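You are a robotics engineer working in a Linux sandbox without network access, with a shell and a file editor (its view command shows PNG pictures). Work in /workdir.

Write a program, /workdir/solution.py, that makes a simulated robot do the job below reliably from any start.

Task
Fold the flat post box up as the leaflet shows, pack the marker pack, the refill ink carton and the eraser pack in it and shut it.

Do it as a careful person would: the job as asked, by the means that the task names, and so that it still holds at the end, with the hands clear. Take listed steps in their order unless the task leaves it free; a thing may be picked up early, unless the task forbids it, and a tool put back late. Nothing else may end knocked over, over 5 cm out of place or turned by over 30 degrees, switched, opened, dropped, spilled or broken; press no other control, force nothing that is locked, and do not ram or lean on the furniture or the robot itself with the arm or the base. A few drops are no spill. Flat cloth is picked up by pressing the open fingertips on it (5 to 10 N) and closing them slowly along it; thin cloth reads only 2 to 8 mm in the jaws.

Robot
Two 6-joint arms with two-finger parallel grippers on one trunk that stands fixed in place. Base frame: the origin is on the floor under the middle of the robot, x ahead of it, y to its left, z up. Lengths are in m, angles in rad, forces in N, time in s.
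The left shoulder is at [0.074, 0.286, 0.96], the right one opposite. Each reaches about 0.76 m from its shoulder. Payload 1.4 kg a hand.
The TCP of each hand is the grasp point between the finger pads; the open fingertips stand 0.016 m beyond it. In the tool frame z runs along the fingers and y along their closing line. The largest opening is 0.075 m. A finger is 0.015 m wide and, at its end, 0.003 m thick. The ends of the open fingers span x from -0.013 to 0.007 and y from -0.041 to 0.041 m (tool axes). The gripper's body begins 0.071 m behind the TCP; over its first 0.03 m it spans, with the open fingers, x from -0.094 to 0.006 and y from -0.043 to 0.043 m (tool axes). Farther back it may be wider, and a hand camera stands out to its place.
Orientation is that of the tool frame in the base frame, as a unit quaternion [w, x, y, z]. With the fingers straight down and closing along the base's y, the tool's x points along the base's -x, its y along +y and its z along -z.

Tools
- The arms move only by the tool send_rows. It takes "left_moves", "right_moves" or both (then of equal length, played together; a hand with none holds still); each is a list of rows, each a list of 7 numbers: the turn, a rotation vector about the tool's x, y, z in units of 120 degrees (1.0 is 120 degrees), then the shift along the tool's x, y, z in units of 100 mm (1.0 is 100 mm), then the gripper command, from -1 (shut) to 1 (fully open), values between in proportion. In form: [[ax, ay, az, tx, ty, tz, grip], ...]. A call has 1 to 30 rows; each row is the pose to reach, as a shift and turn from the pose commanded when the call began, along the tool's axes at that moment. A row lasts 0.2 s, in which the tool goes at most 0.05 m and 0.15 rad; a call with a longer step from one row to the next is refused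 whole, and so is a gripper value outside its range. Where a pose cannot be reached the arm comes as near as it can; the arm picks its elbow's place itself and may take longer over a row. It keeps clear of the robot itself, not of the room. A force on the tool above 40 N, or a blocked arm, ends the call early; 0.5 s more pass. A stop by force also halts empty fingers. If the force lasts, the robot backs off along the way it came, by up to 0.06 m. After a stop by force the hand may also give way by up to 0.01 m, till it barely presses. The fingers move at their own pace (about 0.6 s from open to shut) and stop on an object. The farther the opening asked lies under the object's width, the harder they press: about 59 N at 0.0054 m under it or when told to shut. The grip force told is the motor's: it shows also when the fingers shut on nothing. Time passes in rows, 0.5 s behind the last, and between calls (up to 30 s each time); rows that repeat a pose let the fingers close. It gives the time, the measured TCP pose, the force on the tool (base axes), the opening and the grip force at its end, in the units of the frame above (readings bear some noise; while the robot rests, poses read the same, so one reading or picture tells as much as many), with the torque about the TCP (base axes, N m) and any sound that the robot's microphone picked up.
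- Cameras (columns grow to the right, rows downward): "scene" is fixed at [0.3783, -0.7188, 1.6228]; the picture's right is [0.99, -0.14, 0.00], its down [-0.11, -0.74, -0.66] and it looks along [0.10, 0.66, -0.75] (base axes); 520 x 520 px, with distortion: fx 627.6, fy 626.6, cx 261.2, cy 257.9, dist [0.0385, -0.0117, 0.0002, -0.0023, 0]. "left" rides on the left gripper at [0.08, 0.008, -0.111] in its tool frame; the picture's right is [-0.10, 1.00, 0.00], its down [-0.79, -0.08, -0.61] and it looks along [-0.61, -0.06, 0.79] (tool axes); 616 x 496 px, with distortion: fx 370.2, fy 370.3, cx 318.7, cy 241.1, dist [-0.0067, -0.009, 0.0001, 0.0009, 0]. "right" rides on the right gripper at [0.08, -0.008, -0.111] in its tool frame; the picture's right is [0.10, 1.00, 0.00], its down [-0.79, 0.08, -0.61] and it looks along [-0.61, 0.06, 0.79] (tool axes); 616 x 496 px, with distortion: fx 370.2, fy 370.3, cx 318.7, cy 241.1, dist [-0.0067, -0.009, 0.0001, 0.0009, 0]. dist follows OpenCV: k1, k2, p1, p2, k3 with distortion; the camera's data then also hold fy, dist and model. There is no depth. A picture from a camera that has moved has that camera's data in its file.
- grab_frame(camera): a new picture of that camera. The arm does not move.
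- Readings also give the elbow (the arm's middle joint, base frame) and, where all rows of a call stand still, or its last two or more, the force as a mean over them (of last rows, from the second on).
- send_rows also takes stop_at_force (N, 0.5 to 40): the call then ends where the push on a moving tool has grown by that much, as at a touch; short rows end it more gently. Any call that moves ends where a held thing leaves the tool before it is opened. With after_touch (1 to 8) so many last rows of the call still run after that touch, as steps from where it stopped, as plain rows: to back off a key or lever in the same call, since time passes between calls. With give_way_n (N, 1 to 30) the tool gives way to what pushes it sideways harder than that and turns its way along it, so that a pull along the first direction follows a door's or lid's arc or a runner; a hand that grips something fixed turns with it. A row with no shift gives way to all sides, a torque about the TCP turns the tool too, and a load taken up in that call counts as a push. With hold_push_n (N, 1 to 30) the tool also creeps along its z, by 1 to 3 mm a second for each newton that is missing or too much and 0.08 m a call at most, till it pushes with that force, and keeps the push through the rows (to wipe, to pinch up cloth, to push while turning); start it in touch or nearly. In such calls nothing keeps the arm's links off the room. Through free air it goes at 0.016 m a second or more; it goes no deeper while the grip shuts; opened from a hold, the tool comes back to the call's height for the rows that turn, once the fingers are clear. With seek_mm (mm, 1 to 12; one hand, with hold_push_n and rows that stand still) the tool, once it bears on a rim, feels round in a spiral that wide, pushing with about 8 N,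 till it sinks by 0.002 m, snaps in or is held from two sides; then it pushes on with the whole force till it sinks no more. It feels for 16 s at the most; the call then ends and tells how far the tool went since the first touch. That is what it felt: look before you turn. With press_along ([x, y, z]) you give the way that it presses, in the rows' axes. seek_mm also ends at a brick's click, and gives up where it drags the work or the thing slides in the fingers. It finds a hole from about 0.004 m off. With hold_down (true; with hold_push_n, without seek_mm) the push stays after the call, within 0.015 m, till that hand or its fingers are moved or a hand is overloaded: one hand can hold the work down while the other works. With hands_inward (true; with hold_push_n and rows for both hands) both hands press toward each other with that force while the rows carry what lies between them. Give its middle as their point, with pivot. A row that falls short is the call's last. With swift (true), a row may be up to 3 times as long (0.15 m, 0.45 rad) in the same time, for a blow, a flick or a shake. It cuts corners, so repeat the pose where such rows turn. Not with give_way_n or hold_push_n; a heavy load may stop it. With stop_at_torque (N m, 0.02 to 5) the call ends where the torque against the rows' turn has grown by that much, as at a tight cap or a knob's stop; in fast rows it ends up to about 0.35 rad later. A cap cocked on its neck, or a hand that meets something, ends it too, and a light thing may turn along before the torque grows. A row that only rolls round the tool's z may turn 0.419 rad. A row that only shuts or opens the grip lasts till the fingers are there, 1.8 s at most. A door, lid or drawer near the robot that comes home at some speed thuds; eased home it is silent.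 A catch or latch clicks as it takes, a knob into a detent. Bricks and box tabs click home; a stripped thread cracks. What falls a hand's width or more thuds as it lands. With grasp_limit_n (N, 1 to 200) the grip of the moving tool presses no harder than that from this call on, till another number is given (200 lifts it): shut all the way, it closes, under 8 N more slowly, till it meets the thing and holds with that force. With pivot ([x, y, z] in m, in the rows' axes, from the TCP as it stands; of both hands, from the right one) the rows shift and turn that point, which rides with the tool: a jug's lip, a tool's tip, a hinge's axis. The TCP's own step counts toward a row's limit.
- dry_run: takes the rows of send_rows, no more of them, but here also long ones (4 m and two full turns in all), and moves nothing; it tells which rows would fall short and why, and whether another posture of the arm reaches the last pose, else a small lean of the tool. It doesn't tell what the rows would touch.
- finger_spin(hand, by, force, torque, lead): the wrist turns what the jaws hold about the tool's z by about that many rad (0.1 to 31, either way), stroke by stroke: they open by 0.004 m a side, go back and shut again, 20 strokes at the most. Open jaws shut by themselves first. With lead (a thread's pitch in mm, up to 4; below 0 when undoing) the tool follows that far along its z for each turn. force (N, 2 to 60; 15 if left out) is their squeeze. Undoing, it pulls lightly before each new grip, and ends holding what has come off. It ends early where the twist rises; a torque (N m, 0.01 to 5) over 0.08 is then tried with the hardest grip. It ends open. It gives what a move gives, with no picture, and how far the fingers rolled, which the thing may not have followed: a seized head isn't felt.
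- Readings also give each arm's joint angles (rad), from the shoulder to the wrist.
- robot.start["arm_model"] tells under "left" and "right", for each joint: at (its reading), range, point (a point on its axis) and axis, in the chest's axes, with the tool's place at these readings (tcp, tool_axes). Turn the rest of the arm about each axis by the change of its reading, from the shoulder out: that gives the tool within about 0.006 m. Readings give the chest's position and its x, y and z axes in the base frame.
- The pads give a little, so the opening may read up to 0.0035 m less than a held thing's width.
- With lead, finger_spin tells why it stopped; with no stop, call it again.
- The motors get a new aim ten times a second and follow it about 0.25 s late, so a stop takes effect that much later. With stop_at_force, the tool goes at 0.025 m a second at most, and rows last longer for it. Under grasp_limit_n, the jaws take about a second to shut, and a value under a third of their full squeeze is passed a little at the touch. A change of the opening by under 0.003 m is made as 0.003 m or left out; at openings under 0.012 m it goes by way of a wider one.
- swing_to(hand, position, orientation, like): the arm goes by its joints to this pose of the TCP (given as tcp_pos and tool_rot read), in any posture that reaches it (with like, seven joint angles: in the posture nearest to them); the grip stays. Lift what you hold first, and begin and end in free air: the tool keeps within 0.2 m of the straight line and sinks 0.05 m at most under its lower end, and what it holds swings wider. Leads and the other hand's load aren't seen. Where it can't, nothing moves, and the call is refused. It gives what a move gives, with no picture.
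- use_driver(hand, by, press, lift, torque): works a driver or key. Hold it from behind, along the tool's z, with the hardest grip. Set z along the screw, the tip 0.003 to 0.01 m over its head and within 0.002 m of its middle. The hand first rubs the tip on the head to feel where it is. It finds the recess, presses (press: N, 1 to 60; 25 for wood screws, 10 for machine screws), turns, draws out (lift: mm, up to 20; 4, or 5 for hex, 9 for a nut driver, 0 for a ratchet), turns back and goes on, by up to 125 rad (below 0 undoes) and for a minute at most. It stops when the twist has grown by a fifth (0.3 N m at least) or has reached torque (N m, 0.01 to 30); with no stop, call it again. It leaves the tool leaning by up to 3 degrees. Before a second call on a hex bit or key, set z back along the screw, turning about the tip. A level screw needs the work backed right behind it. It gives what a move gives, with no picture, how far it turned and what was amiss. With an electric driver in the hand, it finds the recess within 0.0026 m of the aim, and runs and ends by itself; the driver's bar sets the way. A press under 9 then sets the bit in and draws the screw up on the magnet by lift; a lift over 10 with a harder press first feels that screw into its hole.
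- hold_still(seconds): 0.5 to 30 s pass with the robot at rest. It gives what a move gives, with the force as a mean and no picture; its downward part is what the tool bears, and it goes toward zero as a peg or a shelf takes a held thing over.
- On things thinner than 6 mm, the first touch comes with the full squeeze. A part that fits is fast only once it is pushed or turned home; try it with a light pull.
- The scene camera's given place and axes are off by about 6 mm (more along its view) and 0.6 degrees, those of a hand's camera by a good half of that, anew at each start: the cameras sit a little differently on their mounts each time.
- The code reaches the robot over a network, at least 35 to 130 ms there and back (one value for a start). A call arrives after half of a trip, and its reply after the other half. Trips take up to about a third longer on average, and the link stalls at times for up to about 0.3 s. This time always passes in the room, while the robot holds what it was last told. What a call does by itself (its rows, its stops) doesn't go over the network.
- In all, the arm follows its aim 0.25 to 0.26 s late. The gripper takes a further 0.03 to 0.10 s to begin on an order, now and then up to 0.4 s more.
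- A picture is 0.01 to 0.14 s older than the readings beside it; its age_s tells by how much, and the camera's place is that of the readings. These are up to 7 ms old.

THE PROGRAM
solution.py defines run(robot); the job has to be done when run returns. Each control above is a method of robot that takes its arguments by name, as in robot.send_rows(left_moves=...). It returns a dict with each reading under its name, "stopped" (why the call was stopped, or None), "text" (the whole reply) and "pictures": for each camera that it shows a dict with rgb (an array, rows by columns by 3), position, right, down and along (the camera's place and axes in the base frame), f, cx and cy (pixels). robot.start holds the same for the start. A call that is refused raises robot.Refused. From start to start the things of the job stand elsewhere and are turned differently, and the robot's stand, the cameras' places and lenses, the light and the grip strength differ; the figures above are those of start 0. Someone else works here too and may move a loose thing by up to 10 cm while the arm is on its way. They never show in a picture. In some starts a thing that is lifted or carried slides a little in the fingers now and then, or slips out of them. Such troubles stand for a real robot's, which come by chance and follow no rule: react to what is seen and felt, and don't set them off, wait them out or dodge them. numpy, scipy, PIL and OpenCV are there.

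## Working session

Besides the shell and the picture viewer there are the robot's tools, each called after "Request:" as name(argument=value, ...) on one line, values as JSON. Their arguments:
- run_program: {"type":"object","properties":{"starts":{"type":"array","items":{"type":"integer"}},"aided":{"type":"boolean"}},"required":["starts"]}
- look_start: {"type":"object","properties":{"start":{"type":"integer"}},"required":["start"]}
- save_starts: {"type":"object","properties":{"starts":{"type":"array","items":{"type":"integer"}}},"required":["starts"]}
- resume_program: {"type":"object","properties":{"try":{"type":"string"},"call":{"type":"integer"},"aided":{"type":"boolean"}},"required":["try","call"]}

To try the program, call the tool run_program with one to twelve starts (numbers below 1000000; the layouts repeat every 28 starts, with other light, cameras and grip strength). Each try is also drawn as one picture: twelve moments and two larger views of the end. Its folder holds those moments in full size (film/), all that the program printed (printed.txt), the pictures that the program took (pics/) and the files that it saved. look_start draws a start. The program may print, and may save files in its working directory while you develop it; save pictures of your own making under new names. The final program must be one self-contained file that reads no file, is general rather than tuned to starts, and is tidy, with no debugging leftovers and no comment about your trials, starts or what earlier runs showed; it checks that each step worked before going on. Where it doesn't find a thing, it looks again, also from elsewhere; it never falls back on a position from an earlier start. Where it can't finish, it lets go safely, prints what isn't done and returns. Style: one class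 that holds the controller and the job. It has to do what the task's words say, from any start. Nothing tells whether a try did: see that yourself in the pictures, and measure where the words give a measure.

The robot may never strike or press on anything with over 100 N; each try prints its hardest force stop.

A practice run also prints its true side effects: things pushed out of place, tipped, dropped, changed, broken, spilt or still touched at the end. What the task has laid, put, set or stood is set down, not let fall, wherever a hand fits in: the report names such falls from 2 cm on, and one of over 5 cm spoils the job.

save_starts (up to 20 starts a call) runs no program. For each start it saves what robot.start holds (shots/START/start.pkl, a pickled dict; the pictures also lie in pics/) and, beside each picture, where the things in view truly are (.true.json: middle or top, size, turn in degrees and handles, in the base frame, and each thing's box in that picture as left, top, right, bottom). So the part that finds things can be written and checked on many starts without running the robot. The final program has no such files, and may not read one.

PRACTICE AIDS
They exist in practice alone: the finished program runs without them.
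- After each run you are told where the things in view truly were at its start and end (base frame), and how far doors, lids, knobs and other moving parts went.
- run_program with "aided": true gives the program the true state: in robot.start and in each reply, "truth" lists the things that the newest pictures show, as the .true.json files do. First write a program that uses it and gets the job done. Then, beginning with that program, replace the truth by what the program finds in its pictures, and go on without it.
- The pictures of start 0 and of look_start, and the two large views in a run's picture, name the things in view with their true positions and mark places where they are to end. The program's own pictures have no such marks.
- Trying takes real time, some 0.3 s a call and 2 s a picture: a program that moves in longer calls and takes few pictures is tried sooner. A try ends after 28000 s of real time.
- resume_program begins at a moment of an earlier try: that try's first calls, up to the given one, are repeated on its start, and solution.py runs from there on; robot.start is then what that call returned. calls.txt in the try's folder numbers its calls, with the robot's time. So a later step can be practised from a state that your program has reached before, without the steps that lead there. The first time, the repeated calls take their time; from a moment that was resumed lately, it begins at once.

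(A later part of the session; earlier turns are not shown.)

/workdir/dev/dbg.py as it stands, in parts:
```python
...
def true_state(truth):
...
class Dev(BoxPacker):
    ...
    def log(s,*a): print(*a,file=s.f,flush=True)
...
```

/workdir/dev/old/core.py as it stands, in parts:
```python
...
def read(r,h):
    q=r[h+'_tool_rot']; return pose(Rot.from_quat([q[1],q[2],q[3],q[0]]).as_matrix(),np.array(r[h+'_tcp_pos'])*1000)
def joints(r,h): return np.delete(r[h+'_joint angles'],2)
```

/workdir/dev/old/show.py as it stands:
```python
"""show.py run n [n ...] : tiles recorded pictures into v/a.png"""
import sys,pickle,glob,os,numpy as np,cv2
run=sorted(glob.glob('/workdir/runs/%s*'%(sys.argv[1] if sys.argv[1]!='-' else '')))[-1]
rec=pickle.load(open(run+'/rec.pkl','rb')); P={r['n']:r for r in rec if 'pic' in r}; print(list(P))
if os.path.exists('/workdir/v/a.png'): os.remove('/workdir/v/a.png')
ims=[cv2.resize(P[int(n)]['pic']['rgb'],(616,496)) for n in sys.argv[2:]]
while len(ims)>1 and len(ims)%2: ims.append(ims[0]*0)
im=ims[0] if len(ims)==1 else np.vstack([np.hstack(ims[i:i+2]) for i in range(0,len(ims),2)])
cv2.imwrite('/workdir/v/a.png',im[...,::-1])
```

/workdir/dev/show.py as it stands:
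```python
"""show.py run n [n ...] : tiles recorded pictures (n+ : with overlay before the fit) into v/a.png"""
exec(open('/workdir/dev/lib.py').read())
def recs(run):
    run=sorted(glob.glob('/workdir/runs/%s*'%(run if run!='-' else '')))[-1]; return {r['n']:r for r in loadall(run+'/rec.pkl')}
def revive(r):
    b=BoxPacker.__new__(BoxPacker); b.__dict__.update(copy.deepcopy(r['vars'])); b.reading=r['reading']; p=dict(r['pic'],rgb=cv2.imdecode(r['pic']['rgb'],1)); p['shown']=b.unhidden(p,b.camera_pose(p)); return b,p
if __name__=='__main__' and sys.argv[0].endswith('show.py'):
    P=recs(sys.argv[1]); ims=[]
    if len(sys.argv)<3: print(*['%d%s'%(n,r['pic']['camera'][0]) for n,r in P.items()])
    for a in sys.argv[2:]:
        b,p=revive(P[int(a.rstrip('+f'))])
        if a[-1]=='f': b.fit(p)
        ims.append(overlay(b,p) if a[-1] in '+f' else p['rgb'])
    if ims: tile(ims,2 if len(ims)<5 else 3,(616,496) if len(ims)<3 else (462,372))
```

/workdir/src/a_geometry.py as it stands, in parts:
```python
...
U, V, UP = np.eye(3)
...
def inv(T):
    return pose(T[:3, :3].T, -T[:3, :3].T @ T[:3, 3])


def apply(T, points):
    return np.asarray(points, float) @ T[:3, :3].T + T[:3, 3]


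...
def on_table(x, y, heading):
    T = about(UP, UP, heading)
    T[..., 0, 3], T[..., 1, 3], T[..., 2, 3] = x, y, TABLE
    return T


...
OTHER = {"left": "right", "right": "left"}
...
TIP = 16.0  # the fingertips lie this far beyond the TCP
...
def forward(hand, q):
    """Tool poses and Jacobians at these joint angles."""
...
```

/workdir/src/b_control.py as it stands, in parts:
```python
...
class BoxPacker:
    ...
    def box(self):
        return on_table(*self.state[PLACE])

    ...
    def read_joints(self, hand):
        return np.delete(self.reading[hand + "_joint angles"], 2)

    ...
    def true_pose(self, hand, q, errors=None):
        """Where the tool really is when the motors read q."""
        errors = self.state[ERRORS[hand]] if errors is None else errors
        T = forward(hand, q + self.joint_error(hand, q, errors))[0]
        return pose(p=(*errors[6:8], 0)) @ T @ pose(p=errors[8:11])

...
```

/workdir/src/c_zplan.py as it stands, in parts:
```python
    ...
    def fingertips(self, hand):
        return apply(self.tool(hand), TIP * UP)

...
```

Request:
run_program(starts=[50,28,29,30,31,32,33,34], aided=true)

```text
start 50: the program ran to its end; ended at 1225 s after 530 calls; force stops 0; side effects: none; picture: runs/105_start50/film.png
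truly, at the start (base frame, m): flat post box middle [0.457, 0.03, 0.741], turned -24.0 degrees; marker pack middle [0.643, -0.337, 0.758], turned -85.0 degrees; flat post box inside top [0.457, 0.031, 0.743], turned -24.0 degrees; refill ink carton middle [0.557, -0.321, 0.76], turned -92.0 degrees; eraser pack middle [0.479, -0.355, 0.757], turned -80.0 degrees; flat post box left front ear middle [0.316, -0.004, 0.741], turned to -0.0 degrees (shut 90.0, open 0.0); flat post box left side middle [0.351, 0.076, 0.741], turned to 0.0 degrees (shut 90.0, open 0.0); flat post box front wall middle [0.422, -0.049, 0.741], turned to -0.0 degrees (shut 90.0, open 0.0); flat post box wall top middle [0.411, -0.074, 0.741], turned to -0.0 degrees (shut 90.0, open 0.0); flat post box left back ear middle [0.385, 0.154, 0.741], turned to 0.0 degrees (shut 90.0, open 0.0); flat post box inner wall middle [0.4, -0.098, 0.741], turned to -0.0 degrees (shut 90.0, open 0.0); flat post box back wall middle [0.491, 0.108, 0.741], turned to -0.0 degrees (shut 90.0, open 0.0); flat post box left lid wing middle [0.429, 0.227, 0.741], turned to 0.0 degrees (shut 90.0, open 0.0); goods work board middle [0.558, -0.341, 0.744], turned -87.0 degrees; flat post box right front ear middle [0.527, -0.097, 0.741], turned to -0.0 degrees (shut 90.0, open 0.0); flat post box right side middle [0.562, -0.017, 0.741], turned to 0.0 degrees (shut 90.0, open 0.0)
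truly, at the end (base frame, m): flat post box middle [0.439, -0.009, 0.741], turned 12.0 degrees; goods work board middle [0.558, -0.341, 0.744], turned -87.0 degrees
truly, parts that move: flat post box left front ear turns from 90 (shut) to 0 (open) degrees: -0 at the start, -68.8 to 150.4 on the way, 89.6 at the end; flat post box left side turns from 90 (shut) to 0 (open) degrees: 0 at the start, 0 to 158.6 on the way, 89.8 at the end; flat post box front wall turns from 90 (shut) to 0 (open) degrees: -0 at the start, -4 to 90.7 on the way, 89.4 at the end; flat post box wall top turns from 90 (shut) to 0 (open) degrees: -0 at the start, -0.1 to 97.7 on the way, 86.4 at the end; flat post box left back ear turns from 90 (shut) to 0 (open) degrees: 0 at the start, -68.8 to 161.9 on the way, 89.4 at the end; flat post box inner wall turns from 90 (shut) to 0 (open) degrees: -0 at the start, -0 to 110.5 on the way, 92.7 at the end; flat post box back wall turns from 90 (shut) to 0 (open) degrees: -0 at the start, -1.3 to 90.6 on the way, 87.6 at the end; flat post box left lid wing turns from 90 (shut) to 0 (open) degrees: 0 at the start, 0 to 170.9 on the way, 89.4 at the end

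start 28: the program ran to its end; ended at 1669 s after 770 calls; force stops 0; side effects: none; picture: runs/105_start28/film.png
truly, at the start (base frame, m): flat post box middle [0.441, 0.028, 0.741], turned -80.0 degrees; marker pack middle [0.481, -0.24, 0.758], turned 106.0 degrees; flat post box inside top [0.442, 0.028, 0.743], turned -80.0 degrees; refill ink carton middle [0.568, -0.238, 0.76], turned 99.0 degrees; eraser pack middle [0.639, -0.19, 0.757], turned 111.0 degrees; flat post box left front ear middle [0.335, 0.127, 0.741], turned to -0.0 degrees (shut 90.0, open 0.0); flat post box wall top middle [0.329, 0.009, 0.741], turned to -0.0 degrees (shut 90.0, open 0.0); flat post box front wall middle [0.356, 0.014, 0.741], turned to -0.0 degrees (shut 90.0, open 0.0); flat post box inner wall middle [0.303, 0.005, 0.741], turned to -0.0 degrees (shut 90.0, open 0.0); flat post box left side middle [0.421, 0.142, 0.741], turned to 0.0 degrees (shut 90.0, open 0.0); flat post box right front ear middle [0.374, -0.1, 0.741], turned to -0.0 degrees (shut 90.0, open 0.0); flat post box left back ear middle [0.505, 0.156, 0.741], turned to 0.0 degrees (shut 90.0, open 0.0); flat post box back wall middle [0.525, 0.043, 0.741], turned to -0.0 degrees (shut 90.0, open 0.0); flat post box right side middle [0.46, -0.086, 0.741], turned to 0.0 degrees (shut 90.0, open 0.0); goods work board middle [0.563, -0.219, 0.744], turned 104.0 degrees; flat post box right back ear middle [0.544, -0.071, 0.741], turned to 0.0 degrees (shut 90.0, open 0.0)
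truly, at the end (base frame, m): 
truly, parts that move: flat post box left front ear turns from 90 (shut) to 0 (open) degrees: -0 at the start, -77.2 to 161.4 on the way, 90 at the end; flat post box wall top turns from 90 (shut) to 0 (open) degrees: -0 at the start, -0.1 to 96.8 on the way, 78.4 at the end; flat post box front wall turns from 90 (shut) to 0 (open) degrees: -0 at the start, -1.7 to 90.6 on the way, 89.5 at the end; flat post box inner wall turns from 90 (shut) to 0 (open) degrees: -0 at the start, -0 to 110.4 on the way, 100.6 at the end; flat post box left side turns from 90 (shut) to 0 (open) degrees: 0 at the start, 0 to 160.5 on the way, 89.7 at the end; flat post box right front ear turns from 90 (shut) to 0 (open) degrees: -0 at the start, -76.6 to 160.9 on the way, 90 at the end; flat post box left back ear turns from 90 (shut) to 0 (open) degrees: 0 at the start, -77.2 to 162.4 on the way, 89.3 at the end; flat post box back wall turns from 90 (shut) to 0 (open) degrees: -0 at the start, -2.6 to 90.8 on the way, 50.8 at the end

start 29: the program ran to its end; ended at 1842 s after 758 calls; force stops 0; side effects: none; picture: runs/105_start29/film.png
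truly, at the start (base frame, m): flat post box middle [0.452, 0.174, 0.741], turned -29.0 degrees; marker pack middle [0.534, -0.295, 0.758], turned 175.0 degrees; flat post box inside top [0.453, 0.175, 0.743], turned -29.0 degrees; refill ink carton middle [0.565, -0.213, 0.76], turned 168.0 degrees; eraser pack middle [0.545, -0.13, 0.757], turned 180.0 degrees; flat post box left front ear middle [0.309, 0.153, 0.741], turned to -0.0 degrees (shut 90.0, open 0.0); flat post box wall top middle [0.397, 0.075, 0.741], turned to -0.0 degrees (shut 90.0, open 0.0); flat post box front wall middle [0.41, 0.099, 0.741], turned to -0.0 degrees (shut 90.0, open 0.0); flat post box left side middle [0.351, 0.23, 0.741], turned to 0.0 degrees (shut 90.0, open 0.0); flat post box inner wall middle [0.384, 0.051, 0.741], turned to -0.0 degrees (shut 90.0, open 0.0); flat post box left back ear middle [0.392, 0.304, 0.741], turned to 0.0 degrees (shut 90.0, open 0.0); flat post box back wall middle [0.494, 0.249, 0.741], turned to -0.0 degrees (shut 90.0, open 0.0); flat post box right front ear middle [0.511, 0.041, 0.741], turned to -0.0 degrees (shut 90.0, open 0.0); flat post box right side middle [0.553, 0.118, 0.741], turned to 0.0 degrees (shut 90.0, open 0.0); flat post box left lid wing middle [0.442, 0.372, 0.741], turned to 0.0 degrees (shut 90.0, open 0.0); flat post box right back ear middle [0.594, 0.192, 0.741], turned to 0.0 degrees (shut 90.0, open 0.0)
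truly, at the end (base frame, m): flat post box middle [0.586, 0.013, 0.741], turned 37.0 degrees
truly, parts that move: flat post box left front ear turns from 90 (shut) to 0 (open) degrees: -0 at the start, -76.7 to 152.5 on the way, 89.6 at the end; flat post box wall top turns from 90 (shut) to 0 (open) degrees: -0 at the start, -0.1 to 97.7 on the way, 85.4 at the end; flat post box front wall turns from 90 (shut) to 0 (open) degrees: -0 at the start, -1.2 to 90.6 on the way, 89.4 at the end; flat post box left side turns from 90 (shut) to 0 (open) degrees: 0 at the start, 0 to 160.3 on the way, 89.4 at the end; flat post box inner wall turns from 90 (shut) to 0 (open) degrees: -0 at the start, -0 to 110.4 on the way, 93.7 at the end; flat post box left back ear turns from 90 (shut) to 0 (open) degrees: 0 at the start, -76.7 to 162.3 on the way, 89.3 at the end; flat post box back wall turns from 90 (shut) to 0 (open) degrees: -0 at the start, -1.4 to 90.6 on the way, 86.4 at the end; flat post box right front ear turns from 90 (shut) to 0 (open) degrees: -0 at the start, -71.1 to 162.4 on the way, 89.6 at the end

start 30: the program ran to its end; ended at 1388 s after 600 calls; force stops 0; side effects: none; picture: runs/105_start30/film.png
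truly, at the start (base frame, m): flat post box middle [0.295, 0.134, 0.741], turned -70.0 degrees; marker pack middle [0.338, -0.248, 0.758], turned 128.0 degrees; flat post box inside top [0.297, 0.135, 0.743], turned -70.0 degrees; refill ink carton middle [0.418, -0.214, 0.76], turned 121.0 degrees; eraser pack middle [0.465, -0.142, 0.757], turned 133.0 degrees; flat post box right side middle [0.335, 0.025, 0.741], turned to 0.0 degrees (shut 90.0, open 0.0); flat post box right back ear middle [0.415, 0.055, 0.741], turned to 0.0 degrees (shut 90.0, open 0.0); flat post box right front ear middle [0.253, -0.004, 0.741], turned to -0.0 degrees (shut 90.0, open 0.0); flat post box front wall middle [0.215, 0.105, 0.741], turned to -0.0 degrees (shut 90.0, open 0.0); flat post box back wall middle [0.376, 0.163, 0.741], turned to -0.0 degrees (shut 90.0, open 0.0); flat post box wall top middle [0.189, 0.095, 0.741], turned to -0.0 degrees (shut 90.0, open 0.0); flat post box inner wall middle [0.164, 0.086, 0.741], turned to -0.0 degrees (shut 90.0, open 0.0); flat post box right lid wing middle [0.49, 0.093, 0.741], turned to 0.0 degrees (shut 90.0, open 0.0); flat post box lid middle [0.452, 0.191, 0.741], turned to -0.0 degrees (shut 90.0, open 0.0); flat post box left side middle [0.256, 0.243, 0.741], turned to 0.0 degrees (shut 90.0, open 0.0); flat post box left back ear middle [0.336, 0.272, 0.741], turned to 0.0 degrees (shut 90.0, open 0.0)
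truly, at the end (base frame, m): flat post box middle [0.356, 0.042, 0.741], turned 2.0 degrees; flat post box inside top [0.356, 0.043, 0.743], turned 2.0 degrees; goods work board middle [0.402, -0.201, 0.744], turned 128.0 degrees
truly, parts that move: flat post box right side turns from 90 (shut) to 0 (open) degrees: 0 at the start, 0 to 145.3 on the way, 90.8 at the end; flat post box right back ear turns from 90 (shut) to 0 (open) degrees: 0 at the start, -25 to 149.5 on the way, 89.5 at the end; flat post box right front ear turns from 90 (shut) to 0 (open) degrees: -0 at the start, -25.1 to 162.7 on the way, 89.6 at the end; flat post box front wall turns from 90 (shut) to 0 (open) degrees: -0 at the start, -0.4 to 90.8 on the way, 89.4 at the end; flat post box back wall turns from 90 (shut) to 0 (open) degrees: -0 at the start, -1.1 to 90.6 on the way, 87.6 at the end; flat post box wall top turns from 90 (shut) to 0 (open) degrees: -0 at the start, -0.1 to 98.4 on the way, 82.6 at the end; flat post box inner wall turns from 90 (shut) to 0 (open) degrees: -0 at the start, -6.7 to 109.3 on the way, 96.5 at the end; flat post box right lid wing turns from 90 (shut) to 0 (open) degrees: 0 at the start, 0 to 172 on the way, 94.1 at the end

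start 31: the program ran to its end; ended at 1269 s after 539 calls; force stops 0; side effects: none; picture: runs/105_start31/film.png
truly, at the start (base frame, m): flat post box middle [0.338, 0.033, 0.741], turned -58.0 degrees; marker pack middle [0.539, -0.243, 0.758], turned -72.0 degrees; flat post box inside top [0.339, 0.033, 0.743], turned -58.0 degrees; refill ink carton middle [0.452, -0.248, 0.76], turned -79.0 degrees; eraser pack middle [0.384, -0.299, 0.757], turned -67.0 degrees; flat post box front wall middle [0.265, -0.013, 0.741], turned to -0.0 degrees (shut 90.0, open 0.0); flat post box wall top middle [0.242, -0.028, 0.741], turned to -0.0 degrees (shut 90.0, open 0.0); flat post box inner wall middle [0.219, -0.042, 0.741], turned to -0.0 degrees (shut 90.0, open 0.0); flat post box left front ear middle [0.202, 0.084, 0.741], turned to -0.0 degrees (shut 90.0, open 0.0); flat post box left side middle [0.276, 0.13, 0.741], turned to 0.0 degrees (shut 90.0, open 0.0); flat post box right front ear middle [0.325, -0.112, 0.741], turned to -0.0 degrees (shut 90.0, open 0.0); flat post box right side middle [0.399, -0.065, 0.741], turned to 0.0 degrees (shut 90.0, open 0.0); flat post box back wall middle [0.41, 0.078, 0.741], turned to -0.0 degrees (shut 90.0, open 0.0); flat post box left back ear middle [0.348, 0.176, 0.741], turned to 0.0 degrees (shut 90.0, open 0.0); flat post box right back ear middle [0.471, -0.02, 0.741], turned to 0.0 degrees (shut 90.0, open 0.0); goods work board middle [0.458, -0.267, 0.744], turned -74.0 degrees
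truly, at the end (base frame, m): flat post box middle [0.359, -0.09, 0.741], turned 11.0 degrees; marker pack middle [0.351, -0.06, 0.752], turned 9.0 degrees; flat post box inside top [0.359, -0.089, 0.743], turned 11.0 degrees; refill ink carton middle [0.325, -0.114, 0.754], turned 10.0 degrees; eraser pack middle [0.397, -0.105, 0.751], turned 10.0 degrees; goods work board middle [0.458, -0.267, 0.744], turned -74.0 degrees; flat post box wall top middle [0.371, -0.148, 0.79], turned to 80.0 degrees (shut 90.0, open 0.0)
truly, parts that move: flat post box front wall turns from 90 (shut) to 0 (open) degrees: -0 at the start, -3.2 to 90.6 on the way, 89.5 at the end; flat post box wall top turns from 90 (shut) to 0 (open) degrees: -0 at the start, -0.2 to 97.5 on the way, 80 at the end; flat post box inner wall turns from 90 (shut) to 0 (open) degrees: -0 at the start, -0 to 110.5 on the way, 99 at the end; flat post box left front ear turns from 90 (shut) to 0 (open) degrees: -0 at the start, -73.6 to 153.3 on the way, 89.6 at the end; flat post box left side turns from 90 (shut) to 0 (open) degrees: 0 at the start, 0 to 159.4 on the way, 90.3 at the end; flat post box right front ear turns from 90 (shut) to 0 (open) degrees: -0 at the start, -76 to 162.9 on the way, 89.6 at the end; flat post box right side turns from 90 (shut) to 0 (open) degrees: 0 at the start, 0 to 160.1 on the way, 90.5 at the end; flat post box back wall turns from 90 (shut) to 0 (open) degrees: -0 at the start, -2.7 to 90.7 on the way, 87.6 at the end

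start 32: the program ran to its end; ended at 259 s after 76 calls; force stops 0; side effects: none; picture: runs/105_start32/film.png
truly, at the start (base frame, m): flat post box middle [0.514, 0.118, 0.741], turned 5.0 degrees; marker pack middle [0.581, -0.189, 0.758], turned -55.0 degrees; flat post box inside top [0.514, 0.12, 0.743], turned 5.0 degrees; refill ink carton middle [0.499, -0.219, 0.76], turned -62.0 degrees; eraser pack middle [0.448, -0.288, 0.757], turned -50.0 degrees; flat post box left side middle [0.398, 0.108, 0.741], turned to 0.0 degrees (shut 90.0, open 0.0); flat post box left back ear middle [0.391, 0.193, 0.741], turned to 0.0 degrees (shut 90.0, open 0.0); flat post box left front ear middle [0.406, 0.021, 0.741], turned to -0.0 degrees (shut 90.0, open 0.0); flat post box left lid wing middle [0.395, 0.278, 0.741], turned to 0.0 degrees (shut 90.0, open 0.0); flat post box back wall middle [0.506, 0.204, 0.741], turned to -0.0 degrees (shut 90.0, open 0.0); flat post box front wall middle [0.521, 0.033, 0.741], turned to -0.0 degrees (shut 90.0, open 0.0); flat post box wall top middle [0.524, 0.006, 0.741], turned to -0.0 degrees (shut 90.0, open 0.0); flat post box inner wall middle [0.526, -0.021, 0.741], turned to -0.0 degrees (shut 90.0, open 0.0); flat post box lid middle [0.499, 0.284, 0.741], turned to -0.0 degrees (shut 90.0, open 0.0); flat post box lid flap middle [0.493, 0.36, 0.741], turned to 0.0 degrees (shut 90.0, open 0.0); flat post box right side middle [0.629, 0.129, 0.741], turned to 0.0 degrees (shut 90.0, open 0.0)
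truly, at the end (base frame, m): flat post box middle [0.471, 0.11, 0.742], turned 5.0 degrees; marker pack middle [0.581, -0.189, 0.758], turned -55.0 degrees; flat post box inside top [0.471, 0.112, 0.743], turned 5.0 degrees; refill ink carton middle [0.499, -0.219, 0.76], turned -62.0 degrees; eraser pack middle [0.448, -0.288, 0.757], turned -50.0 degrees; flat post box lid flap middle [0.451, 0.352, 0.741], turned to -0.0 degrees (shut 90.0, open 0.0); flat post box left lid wing middle [0.353, 0.27, 0.742], turned to 0.0 degrees (shut 90.0, open 0.0); flat post box lid middle [0.457, 0.276, 0.742], turned to -0.0 degrees (shut 90.0, open 0.0); flat post box left back ear middle [0.349, 0.185, 0.742], turned to 0.0 degrees (shut 90.0, open 0.0); goods work board middle [0.51, -0.236, 0.744], turned -57.0 degrees
truly, parts that move: flat post box left side turns from 90 (shut) to 0 (open) degrees: 0 at the start, 0 to 0 on the way, 0 at the end; flat post box left back ear turns from 90 (shut) to 0 (open) degrees: 0 at the start, 0 to 0 on the way, 0 at the end; flat post box left front ear turns from 90 (shut) to 0 (open) degrees: -0 at the start, -0 to -0 on the way, 0 at the end; flat post box left lid wing turns from 90 (shut) to 0 (open) degrees: 0 at the start, 0 to 0 on the way, 0 at the end; flat post box back wall turns from 90 (shut) to 0 (open) degrees: -0 at the start, -0 to -0 on the way, 0 at the end; flat post box front wall turns from 90 (shut) to 0 (open) degrees: -0 at the start, -0 to -0 on the way, 0 at the end; flat post box wall top turns from 90 (shut) to 0 (open) degrees: -0 at the start, -0 to -0 on the way, -0 at the end; flat post box inner wall turns from 90 (shut) to 0 (open) degrees: -0 at the start, -0 to -0 on the way, -0 at the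 end

start 33: the program ran to its end; ended at 1316 s after 551 calls; force stops 0; side effects: none; picture: runs/105_start33/film.png
truly, at the start (base frame, m): flat post box middle [0.427, 0.128, 0.741], turned -108.0 degrees; marker pack middle [0.42, -0.138, 0.758], turned -13.0 degrees; flat post box inside top [0.429, 0.128, 0.743], turned -108.0 degrees; refill ink carton middle [0.378, -0.215, 0.76], turned -20.0 degrees; eraser pack middle [0.386, -0.3, 0.757], turned -8.0 degrees; flat post box wall top middle [0.32, 0.163, 0.741], turned to -0.0 degrees (shut 90.0, open 0.0); goods work board middle [0.398, -0.22, 0.744], turned -15.0 degrees; flat post box front wall middle [0.346, 0.155, 0.741], turned to -0.0 degrees (shut 90.0, open 0.0); flat post box inner wall middle [0.294, 0.171, 0.741], turned to -0.0 degrees (shut 90.0, open 0.0); flat post box right front ear middle [0.309, 0.045, 0.741], turned to -0.0 degrees (shut 90.0, open 0.0); flat post box right side middle [0.392, 0.018, 0.741], turned to 0.0 degrees (shut 90.0, open 0.0); flat post box left front ear middle [0.379, 0.265, 0.741], turned to -0.0 degrees (shut 90.0, open 0.0); flat post box left side middle [0.463, 0.238, 0.741], turned to 0.0 degrees (shut 90.0, open 0.0); flat post box back wall middle [0.509, 0.102, 0.741], turned to -0.0 degrees (shut 90.0, open 0.0); flat post box right back ear middle [0.473, -0.008, 0.741], turned to 0.0 degrees (shut 90.0, open 0.0); flat post box left back ear middle [0.544, 0.212, 0.741], turned to 0.0 degrees (shut 90.0, open 0.0)
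truly, at the end (base frame, m): flat post box middle [0.38, -0.014, 0.741], turned -9.0 degrees; goods work board middle [0.397, -0.222, 0.744], turned -15.0 degrees
truly, parts that move: flat post box wall top turns from 90 (shut) to 0 (open) degrees: -0 at the start, -0.3 to 97.7 on the way, 81.8 at the end; flat post box front wall turns from 90 (shut) to 0 (open) degrees: -0 at the start, -3 to 90.9 on the way, 89.5 at the end; flat post box inner wall turns from 90 (shut) to 0 (open) degrees: -0 at the start, -0.1 to 110.8 on the way, 97.3 at the end; flat post box right front ear turns from 90 (shut) to 0 (open) degrees: -0 at the start, -46.6 to 161.8 on the way, 89.6 at the end; flat post box right side turns from 90 (shut) to 0 (open) degrees: 0 at the start, 0 to 151.7 on the way, 90.9 at the end; flat post box left front ear turns from 90 (shut) to 0 (open) degrees: -0 at the start, -76.1 to 161.5 on the way, 89.6 at the end; flat post box left side turns from 90 (shut) to 0 (open) degrees: 0 at the start, 0 to 160.1 on the way, 90.8 at the end; flat post box back wall turns from 90 (shut) to 0 (open) degrees: -0 at the start, -3 to 90.7 on the way, 87.6 at the end

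start 34: the program ran to its end; ended at 1714 s after 706 calls; force stops 0; side effects: none; picture: runs/105_start34/film.png
truly, at the start (base frame, m): flat post box middle [0.362, 0.062, 0.741], turned -51.0 degrees; marker pack middle [0.46, -0.301, 0.758], turned -79.0 degrees; flat post box inside top [0.363, 0.064, 0.743], turned -51.0 degrees; refill ink carton middle [0.373, -0.295, 0.76], turned -86.0 degrees; eraser pack middle [0.299, -0.338, 0.757], turned -74.0 degrees; flat post box wall top middle [0.275, -0.009, 0.741], turned to -0.0 degrees (shut 90.0, open 0.0); flat post box front wall middle [0.296, 0.008, 0.741], turned to -0.0 degrees (shut 90.0, open 0.0); flat post box inner wall middle [0.254, -0.026, 0.741], turned to -0.0 degrees (shut 90.0, open 0.0); flat post box left front ear middle [0.221, 0.096, 0.741], turned to -0.0 degrees (shut 90.0, open 0.0); flat post box right front ear middle [0.368, -0.082, 0.741], turned to -0.0 degrees (shut 90.0, open 0.0); flat post box left side middle [0.289, 0.152, 0.741], turned to 0.0 degrees (shut 90.0, open 0.0); flat post box right side middle [0.436, -0.027, 0.741], turned to 0.0 degrees (shut 90.0, open 0.0); goods work board middle [0.376, -0.315, 0.744], turned -81.0 degrees; flat post box back wall middle [0.428, 0.117, 0.741], turned to -0.0 degrees (shut 90.0, open 0.0); flat post box left back ear middle [0.355, 0.206, 0.741], turned to 0.0 degrees (shut 90.0, open 0.0); flat post box right back ear middle [0.501, 0.027, 0.741], turned to 0.0 degrees (shut 90.0, open 0.0)
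truly, at the end (base frame, m): flat post box middle [0.367, -0.192, 0.741], turned 7.0 degrees; goods work board middle [0.38, -0.355, 0.744], turned -83.0 degrees; flat post box wall top middle [0.374, -0.25, 0.79], turned to 82.0 degrees (shut 90.0, open 0.0); flat post box front wall middle [0.375, -0.253, 0.766], turned to 89.5 degrees (shut 90.0, open 0.0); flat post box inner wall middle [0.374, -0.246, 0.767], turned to 97.0 degrees (shut 90.0, open 0.0); flat post box left side middle [0.276, -0.204, 0.766], turned to 89.0 degrees (shut 90.0, open 0.0); flat post box lid flap middle [0.361, -0.145, 0.902], turned to 29.7 degrees (shut 90.0, open 0.0); flat post box left lid wing middle [0.273, -0.145, 0.832], turned to 91.4 degrees (shut 90.0, open 0.0)
truly, parts that move: flat post box wall top turns from 90 (shut) to 0 (open) degrees: -0 at the start, -0.1 to 98 on the way, 82 at the end; flat post box front wall turns from 90 (shut) to 0 (open) degrees: -0 at the start, -1.8 to 90.6 on the way, 89.5 at the end; flat post box inner wall turns from 90 (shut) to 0 (open) degrees: -0 at the start, -0 to 106.2 on the way, 97 at the end; flat post box left front ear turns from 90 (shut) to 0 (open) degrees: -0 at the start, -73.2 to 153.8 on the way, 89.6 at the end; flat post box right front ear turns from 90 (shut) to 0 (open) degrees: -0 at the start, -27.1 to 161.7 on the way, 89.6 at the end; flat post box left side turns from 90 (shut) to 0 (open) degrees: 0 at the start, 0 to 159.3 on the way, 89 at the end; flat post box right side turns from 90 (shut) to 0 (open) degrees: 0 at the start, 0 to 146 on the way, 90.9 at the end; flat post box back wall turns from 90 (shut) to 0 (open) degrees: -0 at the start, -2.5 to 90.8 on the way, 52.1 at the end
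```

```bash
cd /workdir; python3 dev/lg.py 105:32; cat runs/105_start32/log.txt | cut -c1-190 | head -70
```

```text
### 105_start32 c c c c c
left side r # 47 right arm would meet the other arm; s 47 REFIND
left side r # 58 right arm would meet the other arm; s 58 REFIND c
left side r # 69 right arm would meet the other arm; s 69 REFIND
carry to [471. 117.  95.] left 3 0 
14 look l 0.86  [ 8. -3.  0.] 
18 look l 0.86  [ 5. -5. -0.] 
carry to [465. 113.  95.] left 0 1 
20 look l 0.86  [ 5. -4. -0.] 
24 look l 0.87  [ 4. -5. -0.] 
carry to [459. 113.  95.] left 0 8 
30 look l 0.86  [ 2. -6. -0.] 
carry to [453. 112.  95.] left 3 9 
32 look l 0.86  [ 2. -6. -0.] 
36 look l 0.86  [ 1. -7. -0.] 
carry to [472.  86.  95.] left 0 3 
38 look l 0.86  [ 1. -6. -0.] 
42 look l 0.86  [ 0. -9.  0.] 
way left side right [-0.  -0.2 -1. ] [ 20.  -58.5] [-0.6 -0.1 -0.8]
44 look l 0.86  [ 1. -9.  0.] 
  ## 47 ['right hand out of reach, approached as far as the arm can: row 20 (row 20: the arm would meet the other arm; s']
47 REFIND
51 look s 0.86  [ 2. -6.  0.] 
53 look l 0.86  [ 2. -6. -0.] 
way left side right [-0.  -0.2 -1. ] [ 20.  -58.5] [-0.6 -0.1 -0.8]
55 look l 0.85  [ 2. -6. -0.] 
  ## 58 ['right hand out of reach, approached as far as the arm can: row 20 (row 20: the arm would meet the other arm; s']
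58 REFIND
62 look s 0.86  [ 2. -6. -0.] 
64 look l 0.86  [ 1. -6.  0.] 
carry to [472. 105.  95.] left 0 0 
way left side right [-0.  -0.2 -1. ] [ 20.  -58.5] [-0.6 -0.1 -0.8]
66 look l 0.85  [ 1. -6.  0.] 
  ## 69 ['right hand out of reach, approached as far as the arm can: row 20 (row 20: the arm would meet the other arm; s']
69 REFIND
73 look s 0.86  [ 2. -6. -0.] 
75 look l 0.86  [ 1. -6.  0.] 
Stopped: could not bring the box within reach. Not done: folding the walls, folding the lid's flap and wings, checking the back ears, packing the goods, shutting the box.
```

```bash
cd /workdir && for s in 50 28 29 30 31 33 34; do n=$(grep -n '== shut' runs/105_start$s/log.txt | head -1 | cut -d: -f1); echo "--- $s"; tail -n +$((n-3)) runs/105_start$s/log.txt | grep -v 'spot .* FAILED' | sed -E 's/ +/ /g; s/\. /,/g; s/ F \[[^]]*\]//g' | cut -c1-170 | head -$([ $s = 28 -o $s = 29 -o $s = 34 ] && echo 16 || echo 24); done
```

```text
--- 50
way lid left [-0.6 -0,-0.8] [-55.5 40,] [ 0.6 -0.3 -0.7]
471 look r 0.66 [ 6,5,-1.] 
475 look l 0.54 [ 5,8,-0.] 
476 == shut
484 half l [42.6 -5,78.7] w0/44N r [-50.7 28.7 53.7] w7/0N [438,16,103.] top=86 inner=93 back=91 lid=41
487 slide l [31.8 -4.3 76.8] w0/44N [438,16,103.] lid=54
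488 look r 0.51 [ 4,6,-0.] lid=54(54)
489 slid l [31.7 -4.2 76.9] w0/44N r [-50.7 29.4 53.3] w7/0N [438,16,103.] 
492 look r 0.68 [4,4,1.] lid=53(50) flap=49(53)
formula 60
495 touch r [-14.8 -9.3 125.7] w55/0N [439,9,102.] flap=63
497 catch r [-21.5 -10,105.2] w55/0N [438,9,102.] back=86 flap=66 lid=66
500 fence l [108,-3.4 12.7] w74/0N r [-20.8 -9.1 104.1] w55/0N [438,9,102.] 
513 tuck r [-17.8 -8.3 58.4] w55/1N [437,12,102.] lbe=89 flap=94 lid=84 rw=92 rbe=89
515 hop r [-38.9 -15.7 73.9] w66/0N [440,-9,102.] flap=86 lid=94
519 home r [-41.6 -10.1 48.8] w66/0N [439,-9,102.] flap=84 lid=96
525 REFIND
527 look s 0.79 [ 6,7,-0.] back=89 lid=94 flap=84 lw=92 rw=92
529 look r 0.81 [5,5,0.] back=88(88) lid=96(96) flap=87(84) lw=92(89) rw=92(91)
The box is folded, packed and shut.
--- 28
way lid left [-0.6 -0,-0.8] [-55.5 40,] [ 0.6 -0.3 -0.7]
467 look r 0.68 [ 8,-2,0.] 
471 look l 0.64 [ 9,-2,1.] 
472 == shut
482 half l [32.1 -4.3 75.4] w0/45N r [-58.5 26.5 53.4] w8/0N [438,-56,102.] back=91 rbe=91 lid=52
485 slide l [25.8 -1.5 75.6] w0/45N [438,-56,101.] lid=56
486 look r 0.00 FAILED [ 8,-0,2.] lid=52(56)
487 slid l [25.8 -1.5 75.6] w0/45N r [-59.3 26.8 53.2] w8/0N [438,-56,101.] 
490 look r 0.00 FAILED [ 4,10,3.] lid=61(50) flap=57?(56)
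491 REFIND
494 look s 0.78 [7,1,0.] back=46 lid=36 flap=57? lw=92 rw=92
496 look r 0.75 [ 8,-1,0.] back=45(50) lid=38(30) flap=50(56) lw=93(94) rw=90(94)
way lid left [-0.6 -0,-0.8] [-55.5 40,] [ 0.7 -0,-0.7]
498 look r 0.74 [ 7,-2,0.] lid=38(30)
502 look l 0.68 [ 9,-6,-0.] lid=37(30)
503 == shut
--- 29
way lid left [-0.6 -0,-0.8] [-55.5 40,] [ 0.6 -0.5 -0.6]
527 look r 0.67 [-9,7,-0.] 
531 look l 0.66 [-11,6,-0.] 
532 == shut
540 half l [44,49.5 74.7] w0/38N r [-47,37.3 54.3] w7/0N [496,130,113.] back=91 rbe=90 lid=50
543 slide l [32.6 50.4 78.2] w0/39N [496,130,113.] lid=55
544 look r 0.49 [-12,64,16.] lid=53(55)
545 slid l [32.6 50.4 78.2] w0/39N r [-47.9 37.5 53.6] w7/0N [496,130,113.] 
548 look r 0.00 FAILED [-14,70,15.] lid=72(51) flap=56?(55)
549 REFIND
552 look s 0.64 [-10,7,0.] back=50(50) lid=39(30) flap=56?(55) lw=92(100) rw=88(95)
554 look l 0.74 [-10,7,0.] back=53(52) lid=33(33) flap=58(59) lw=85(100) rw=89(95)
way lid left [-0.6 -0,-0.8] [-55.5 40,] [ 0.6 -0.5 -0.6]
557 look r 0.49 [-10,7,0.] lw=85(100)
561 look l 0.52 [-12,8,2.] lw=85(100) rw=89(95)
562 == shut
--- 30
way lid left [-0.6 -0,-0.8] [-55.5 -40,] [ 0.7 -0,-0.7]
539 look r 0.72 [ 9,-2,-0.] 
543 look l 0.57 [12,-7,0.] 
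544 == shut
554 half l [27.4 -9.4 74.8] w0/41N r [-56.4 -46,51.8] w8/0N [357,56,92.] rbe=90 back=90 lid=54
557 slide l [22.8 -7.3 75.8] w0/40N [357,56,92.] lid=56
558 look r 0.00 FAILED [12,-7,0.] lid=52(56)
559 slid l [22.8 -7.3 75.8] w0/40N r [-57.2 -46.6 51.7] w8/0N [357,56,92.] 
562 look r 0.44 [ 4,9,-0.] lid=49(49) flap=53?(56)
formula 62
565 touch r [-11.5 -4.3 123.4] w55/1N [358,35,93.] back=85 lid=58 flap=60
567 catch r [-20.3 -4.5 104.4] w55/0N [357,38,93.] lid=68 lbe=89 flap=62
570 fence l [107,-4,12.5] w75/0N r [-20,-3.9 104.3] w55/0N [357,38,93.] 
583 tuck r [-20.9 -0.5 51.8] w55/1N [356,44,92.] back=87 lid=88 flap=100
585 hop r [-56.5 -6.1 71.6] w66/0N [356,42,92.] lid=94 flap=86
589 home r [-61.4 -1.1 46,] w66/0N [356,42,92.] lid=96 flap=84
595 REFIND
597 look s 0.78 [12,-0,0.] back=88 lid=95 flap=84 lw=92 rw=92
599 look l 0.77 [11,-0,-0.] back=88(88) lid=95(96) flap=84(84) lw=94(94) rw=92
The box is folded, packed and shut.
--- 31
475 spot marker r [ 0,3,-0.] in [29,2,12.] -1 0
way lid left [-0.6 -0,-0.8] [-55.5 -40,] [ 0.6 -0.3 -0.7]
481 look l 0.59 [-1,-0,1.] 
482 == shut
492 half l [35.3 1.3 75.3] w0/44N r [-52.8 -45.6 52.9] w7/0N [361,-80,102.] back=91 lid=53
495 slide l [31.4 4.4 74.6] w0/43N [361,-80,102.] lid=57
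496 look r 0.00 FAILED [-1,-0,0.] lid=52(57)
497 slid l [31.3 4.5 74.6] w0/43N r [-53.8 -46.1 53.2] w6/0N [361,-80,102.] 
500 look r 0.50 [-10,12,-0.] lid=49(48) flap=56?(53)
formula 61
503 touch r [ -5.6 1.6 123.6] w54/0N [364,-98,102.] back=84 lid=60 flap=59
505 catch r [-14.3 1.7 108.2] w54/1N [362,-93,101.] lbe=90 rbe=90 lid=68 flap=61
508 fence l [112.5 6.4 11.8] w75/0N r [-15.4 1.6 107,] w54/0N [362,-93,102.] 
521 tuck r [-16.5 2.4 53,] w55/2N [360,-87,101.] back=87 lid=87 flap=98 rw=94
523 hop r [-54.6 -1.7 74.3] w66/0N [359,-90,101.] lid=92 flap=88
527 home r [-56.7 4.5 46.3] w66/0N [359,-90,101.] lid=96 flap=84
534 REFIND
536 look s 0.76 [1,6,0.] back=87 lid=96 flap=84 lw=92 rw=92
538 look r 0.71 [0,5,0.] back=88(88) lid=95(96) flap=85(84) lw=92(94) rw=92(94)
The box is folded, packed and shut.
--- 33
way lid left [-0.6 -0,-0.8] [-55.5 0,] [ 0.7 -0,-0.7]
464 look r 0.62 [-7,1,0.] 
468 look l 0.59 [-9,-0,1.] 
469 == shut
477 half l [36.8 7.6 77.7] w0/46N r [-54,10.1 49.6] w7/0N [386,8,86.] back=91 lid=46
480 slide l [28.2 8.6 75.1] w0/46N [386,8,86.] lid=56
481 look r 0.00 FAILED [-9,-1,0.] lid=52(56)
482 slid l [28.2 8.6 75.1] w0/46N r [-54.5 10.1 49.1] w7/0N [386,8,86.] 
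485 look r 0.00 FAILED [-5,17,1.] lid=62(48) flap=56?(48)
486 REFIND
489 look s 0.00 FAILED [-5,18,2.] back=49 lid=42 flap=55? lw=92 rw=92
491 look l 0.74 [-6,2,0.] back=50(52) lid=35(32) flap=54(53) lw=95(96) rw=92
way lid left [-0.6 -0,-0.8] [-55.5 -40,] [ 0.6 -0.3 -0.7]
494 look r 0.62 [-7,1,0.] lid=35(29) rw=100(95)
498 look l 0.48 [-3,3,0.] lid=35(29) rw=100(95)
499 == shut
506 half l [38.5 2.7 79.2] w0/43N r [-53.3 -36.6 50.3] w7/0N [382,-9,86.] top=82 inner=97 rbe=91 lid=43 flap=53
509 slide l [25.7 5.9 78.3] w0/43N [382,-9,86.] lid=56
510 look r 0.00 FAILED [-3,3,-0.] lid=52(56) rw=100(95)
511 slid l [25.7 5.9 78.3] w0/43N r [-54.8 -36,49.6] w7/0N [382,-9,86.] 
514 look r 0.64 [-7,1,1.] lid=57(55) flap=46(46)
formula 61
517 touch r [-21.8 17.2 120.9] w55/0N [383,-11,84.] flap=48
519 catch r [-26.7 17.2 103.9] w55/0N [383,-11,84.] lid=62 flap=62
--- 34
way lid left [-0.6 -0,-0.8] [-55.5 40,] [ 0.7 -0,-0.7]
460 look r 0.72 [ 8,3,-1.] 
464 look l 0.56 [14,-4,0.] 
465 == shut
475 half l [ 26.5 -50.6 77.7] w0/38N r [-55.7 32.1 53.5] w7/0N [ 353,-105,105.] back=91 lid=56
478 slide l [ 21.2 -48.3 82.2] w0/39N [ 355,-107,103.] 
479 look r 0.00 FAILED [12,-2,3.] lid=52(56)
480 slid l [ 21.3 -48.3 82.2] w0/39N r [-55.4 31.9 53.3] w6/0N [ 355,-107,103.] 
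483 look r 0.00 FAILED [5,9,9.] lid=58(50) flap=59?(55)
484 REFIND
487 look s 0.75 [7,6,1.] back=51 lid=31 flap=52 lw=91 rw=94
489 look r 0.78 [8,5,0.] back=50(50) lid=31(31) flap=55(55) lw=96(94) rw=94(96)
way lid left [-0.6 -0,-0.8] [-55.5 0,] [ 0.7 -0,-0.7]
491 look r 0.71 [8,4,0.] 
495 look l 0.69 [ 8,1,-0.] 
496 == shut
```

```bash
cd /workdir && cat > /tmp/mk_slid.py <<'E'
exec(open('/workdir/dev/show.py').read().split("if __name__")[0])
import re
C=[]
for d in sorted(glob.glob('/workdir/runs/10[45]*')):
    L=open(d+'/log.txt').read(); N=[int(x) for x in re.findall(r'(\d+) slid ',L)]
    if not N: continue
    f=open(d+'/rec.pkl','rb'); prev=None
    while 1:
        try: r=pickle.load(f)
        except EOFError: break
        if prev and prev['n'] in N: C.append((d[-11:],prev,r))
        prev=r
pickle.dump(C,open('/tmp/slid.pkl','wb'))
E
python3 /tmp/mk_slid.py; cat > /tmp/t.py <<'E'
exec(open('/workdir/dev/show.py').read().split("if __name__")[0])
for run,r1,r2 in pickle.load(open('/tmp/slid.pkl','rb')):
    b1,p1=revive(r1); b2,p2=revive(r2); h=OTHER[b1.helper]
    t1,a1=true_state(r1['truth']); t2,a2=true_state(r2['truth']); t1=r1['vars']['tp'] if t1 is None else t1
    if t2 is None: continue
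    B=inv(on_table(*t1)); f1=apply(B@b1.true_pose(h,b1.read_joints(h)),TIP*UP); f2=apply(B@b1.true_pose(h,b2.read_joints(h)),TIP*UP)
    print(run,r1['n'],'tips',b1.fingertips(h).round(),'d',(f2-f1).round(),'box',apply(B,on_table(*t2)[:3,3])[:2].round(),round(t2[2]-t1[2]),'lid',r1['vars']['ta']['back'],a1.get('lid',r1['vars']['ta']['lid']),a2.get('back'),a2.get('lid'),'extra',(forward(h,b1.joints[h])[1][:3]@b1.extra[h]@b1.box[:3,:3]).round())
E
python3 /tmp/t.py
```

```text
104_start19 527 tips [38. -2. 71.] d [-10.   6.   3.] box [-42.   3.] 1 lid 90.6 36.3 73.2 15.8 extra [0. 0. 0.]
104_start19 564 tips [18. -0. 81.] d [-0. -0.  0.] box [-0. -0.] 0 lid 15.3 60.4 15.2 60.6 extra [0. 0. 0.]
104_start19 616 tips [19.  3. 80.] d [-0.  1. -1.] box [-0. -0.] 0 lid 87.8 60.5 88.0 60.3 extra [0. 0. 0.]
104_start23 551 tips [26.  3. 78.] d [-4.  1.  2.] box [-6.  1.] 0 lid 90.6 55.0 90.6 51.6 extra [0. 0. 0.]
104_start25 474 tips [29. 42. 75.] d [-3.  0.  2.] box [-5.  1.] -1 lid 90.6 55.6 90.6 53.2 extra [0. 0. 0.]
104_start26 568 tips [25.  2. 78.] d [-2.  0.  1.] box [-3.  0.] 0 lid 90.6 55.7 90.5 54.4 extra [0. 0. 0.]
104_start27 492 tips [28.  3. 75.] d [-2.  1.  1.] box [-4.  0.] 0 lid 90.6 50.6 90.6 48.5 extra [0. 0. 0.]
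105_start28 487 tips [28.  5. 76.] d [-8. -3.  4.] box [-11.  -2.] -1 lid 90.6 56.1 90.6 50.5 extra [-11.  -4.   8.]
105_start29 545 tips [-12.  71.  78.] d [-5.  1.  2.] box [-6.  1.] 1 lid 90.6 54.7 90.5 51.2 extra [-10.   2.  10.]
105_start29 574 tips [-3. 73. 76.] d [-13.  -4.   9.] box [-91. -15.] 1 lid 90.6 53.7 50.2 23.4 extra [-10.   0.  10.]
105_start29 607 tips [29. 42. 76.] d [-14.  -0.   5.] box [-19.   0.] 1 lid 90.6 54.9 90.5 46.4 extra [-11.  -0.   8.]
105_start29 636 tips [31. 42. 75.] d [-8. -1.  3.] box [-7. -1.] -1 lid 90.6 54.0 90.6 52.8 extra [-11.  -1.   8.]
105_start29 706 tips [20. 28. 76.] d [0. 0. 0.] box [1. 1.] -1 lid 86.3 81.8 86.3 81.7 extra [-4. -3. 13.]
105_start30 559 tips [30.  4. 76.] d [-16.  -0.   5.] box [-20.  -0.] 0 lid 90.6 55.8 90.5 48.6 extra [-11.  -3.   7.]
105_start31 497 tips [32.  3. 75.] d [-13.  -0.   5.] box [-17.  -0.] 0 lid 90.7 56.9 90.6 48.0 extra [-11.  -2.   9.]
105_start33 482 tips [29. -0. 75.] d [-14.   2.   5.] box [-18.   3.] -1 lid 90.7 55.8 90.6 48.0 extra [-11.   1.   9.]
105_start33 511 tips [23.  3. 78.] d [-2. -1.  0.] box [-2. -1.] -1 lid 90.6 55.5 90.6 55.0 extra [-7. -2.  8.]
105_start34 480 tips [ 24. -38.  82.] d [-13.  -6.   5.] box [-12.  -4.] -6 lid 90.6 55.8 90.6 49.7 extra [-13.  -5.   4.]
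105_start34 508 tips [33.  1. 75.] d [-17.   0.   5.] box [-20.   0.] 1 lid 90.7 56.3 90.6 47.7 extra [-12.  -1.   7.]
105_start34 536 tips [30.  2. 78.] d [-15.  -2.   5.] box [-13.  -1.] 1 lid 90.7 55.7 90.6 52.6 extra [-13.  -2.   5.]
105_start50 489 tips [27.  1. 77.] d [-5.  1.  2.] box [-6.  1.] -1 lid 90.6 54.4 90.6 50.5 extra [-11.  -2.   9.]
```

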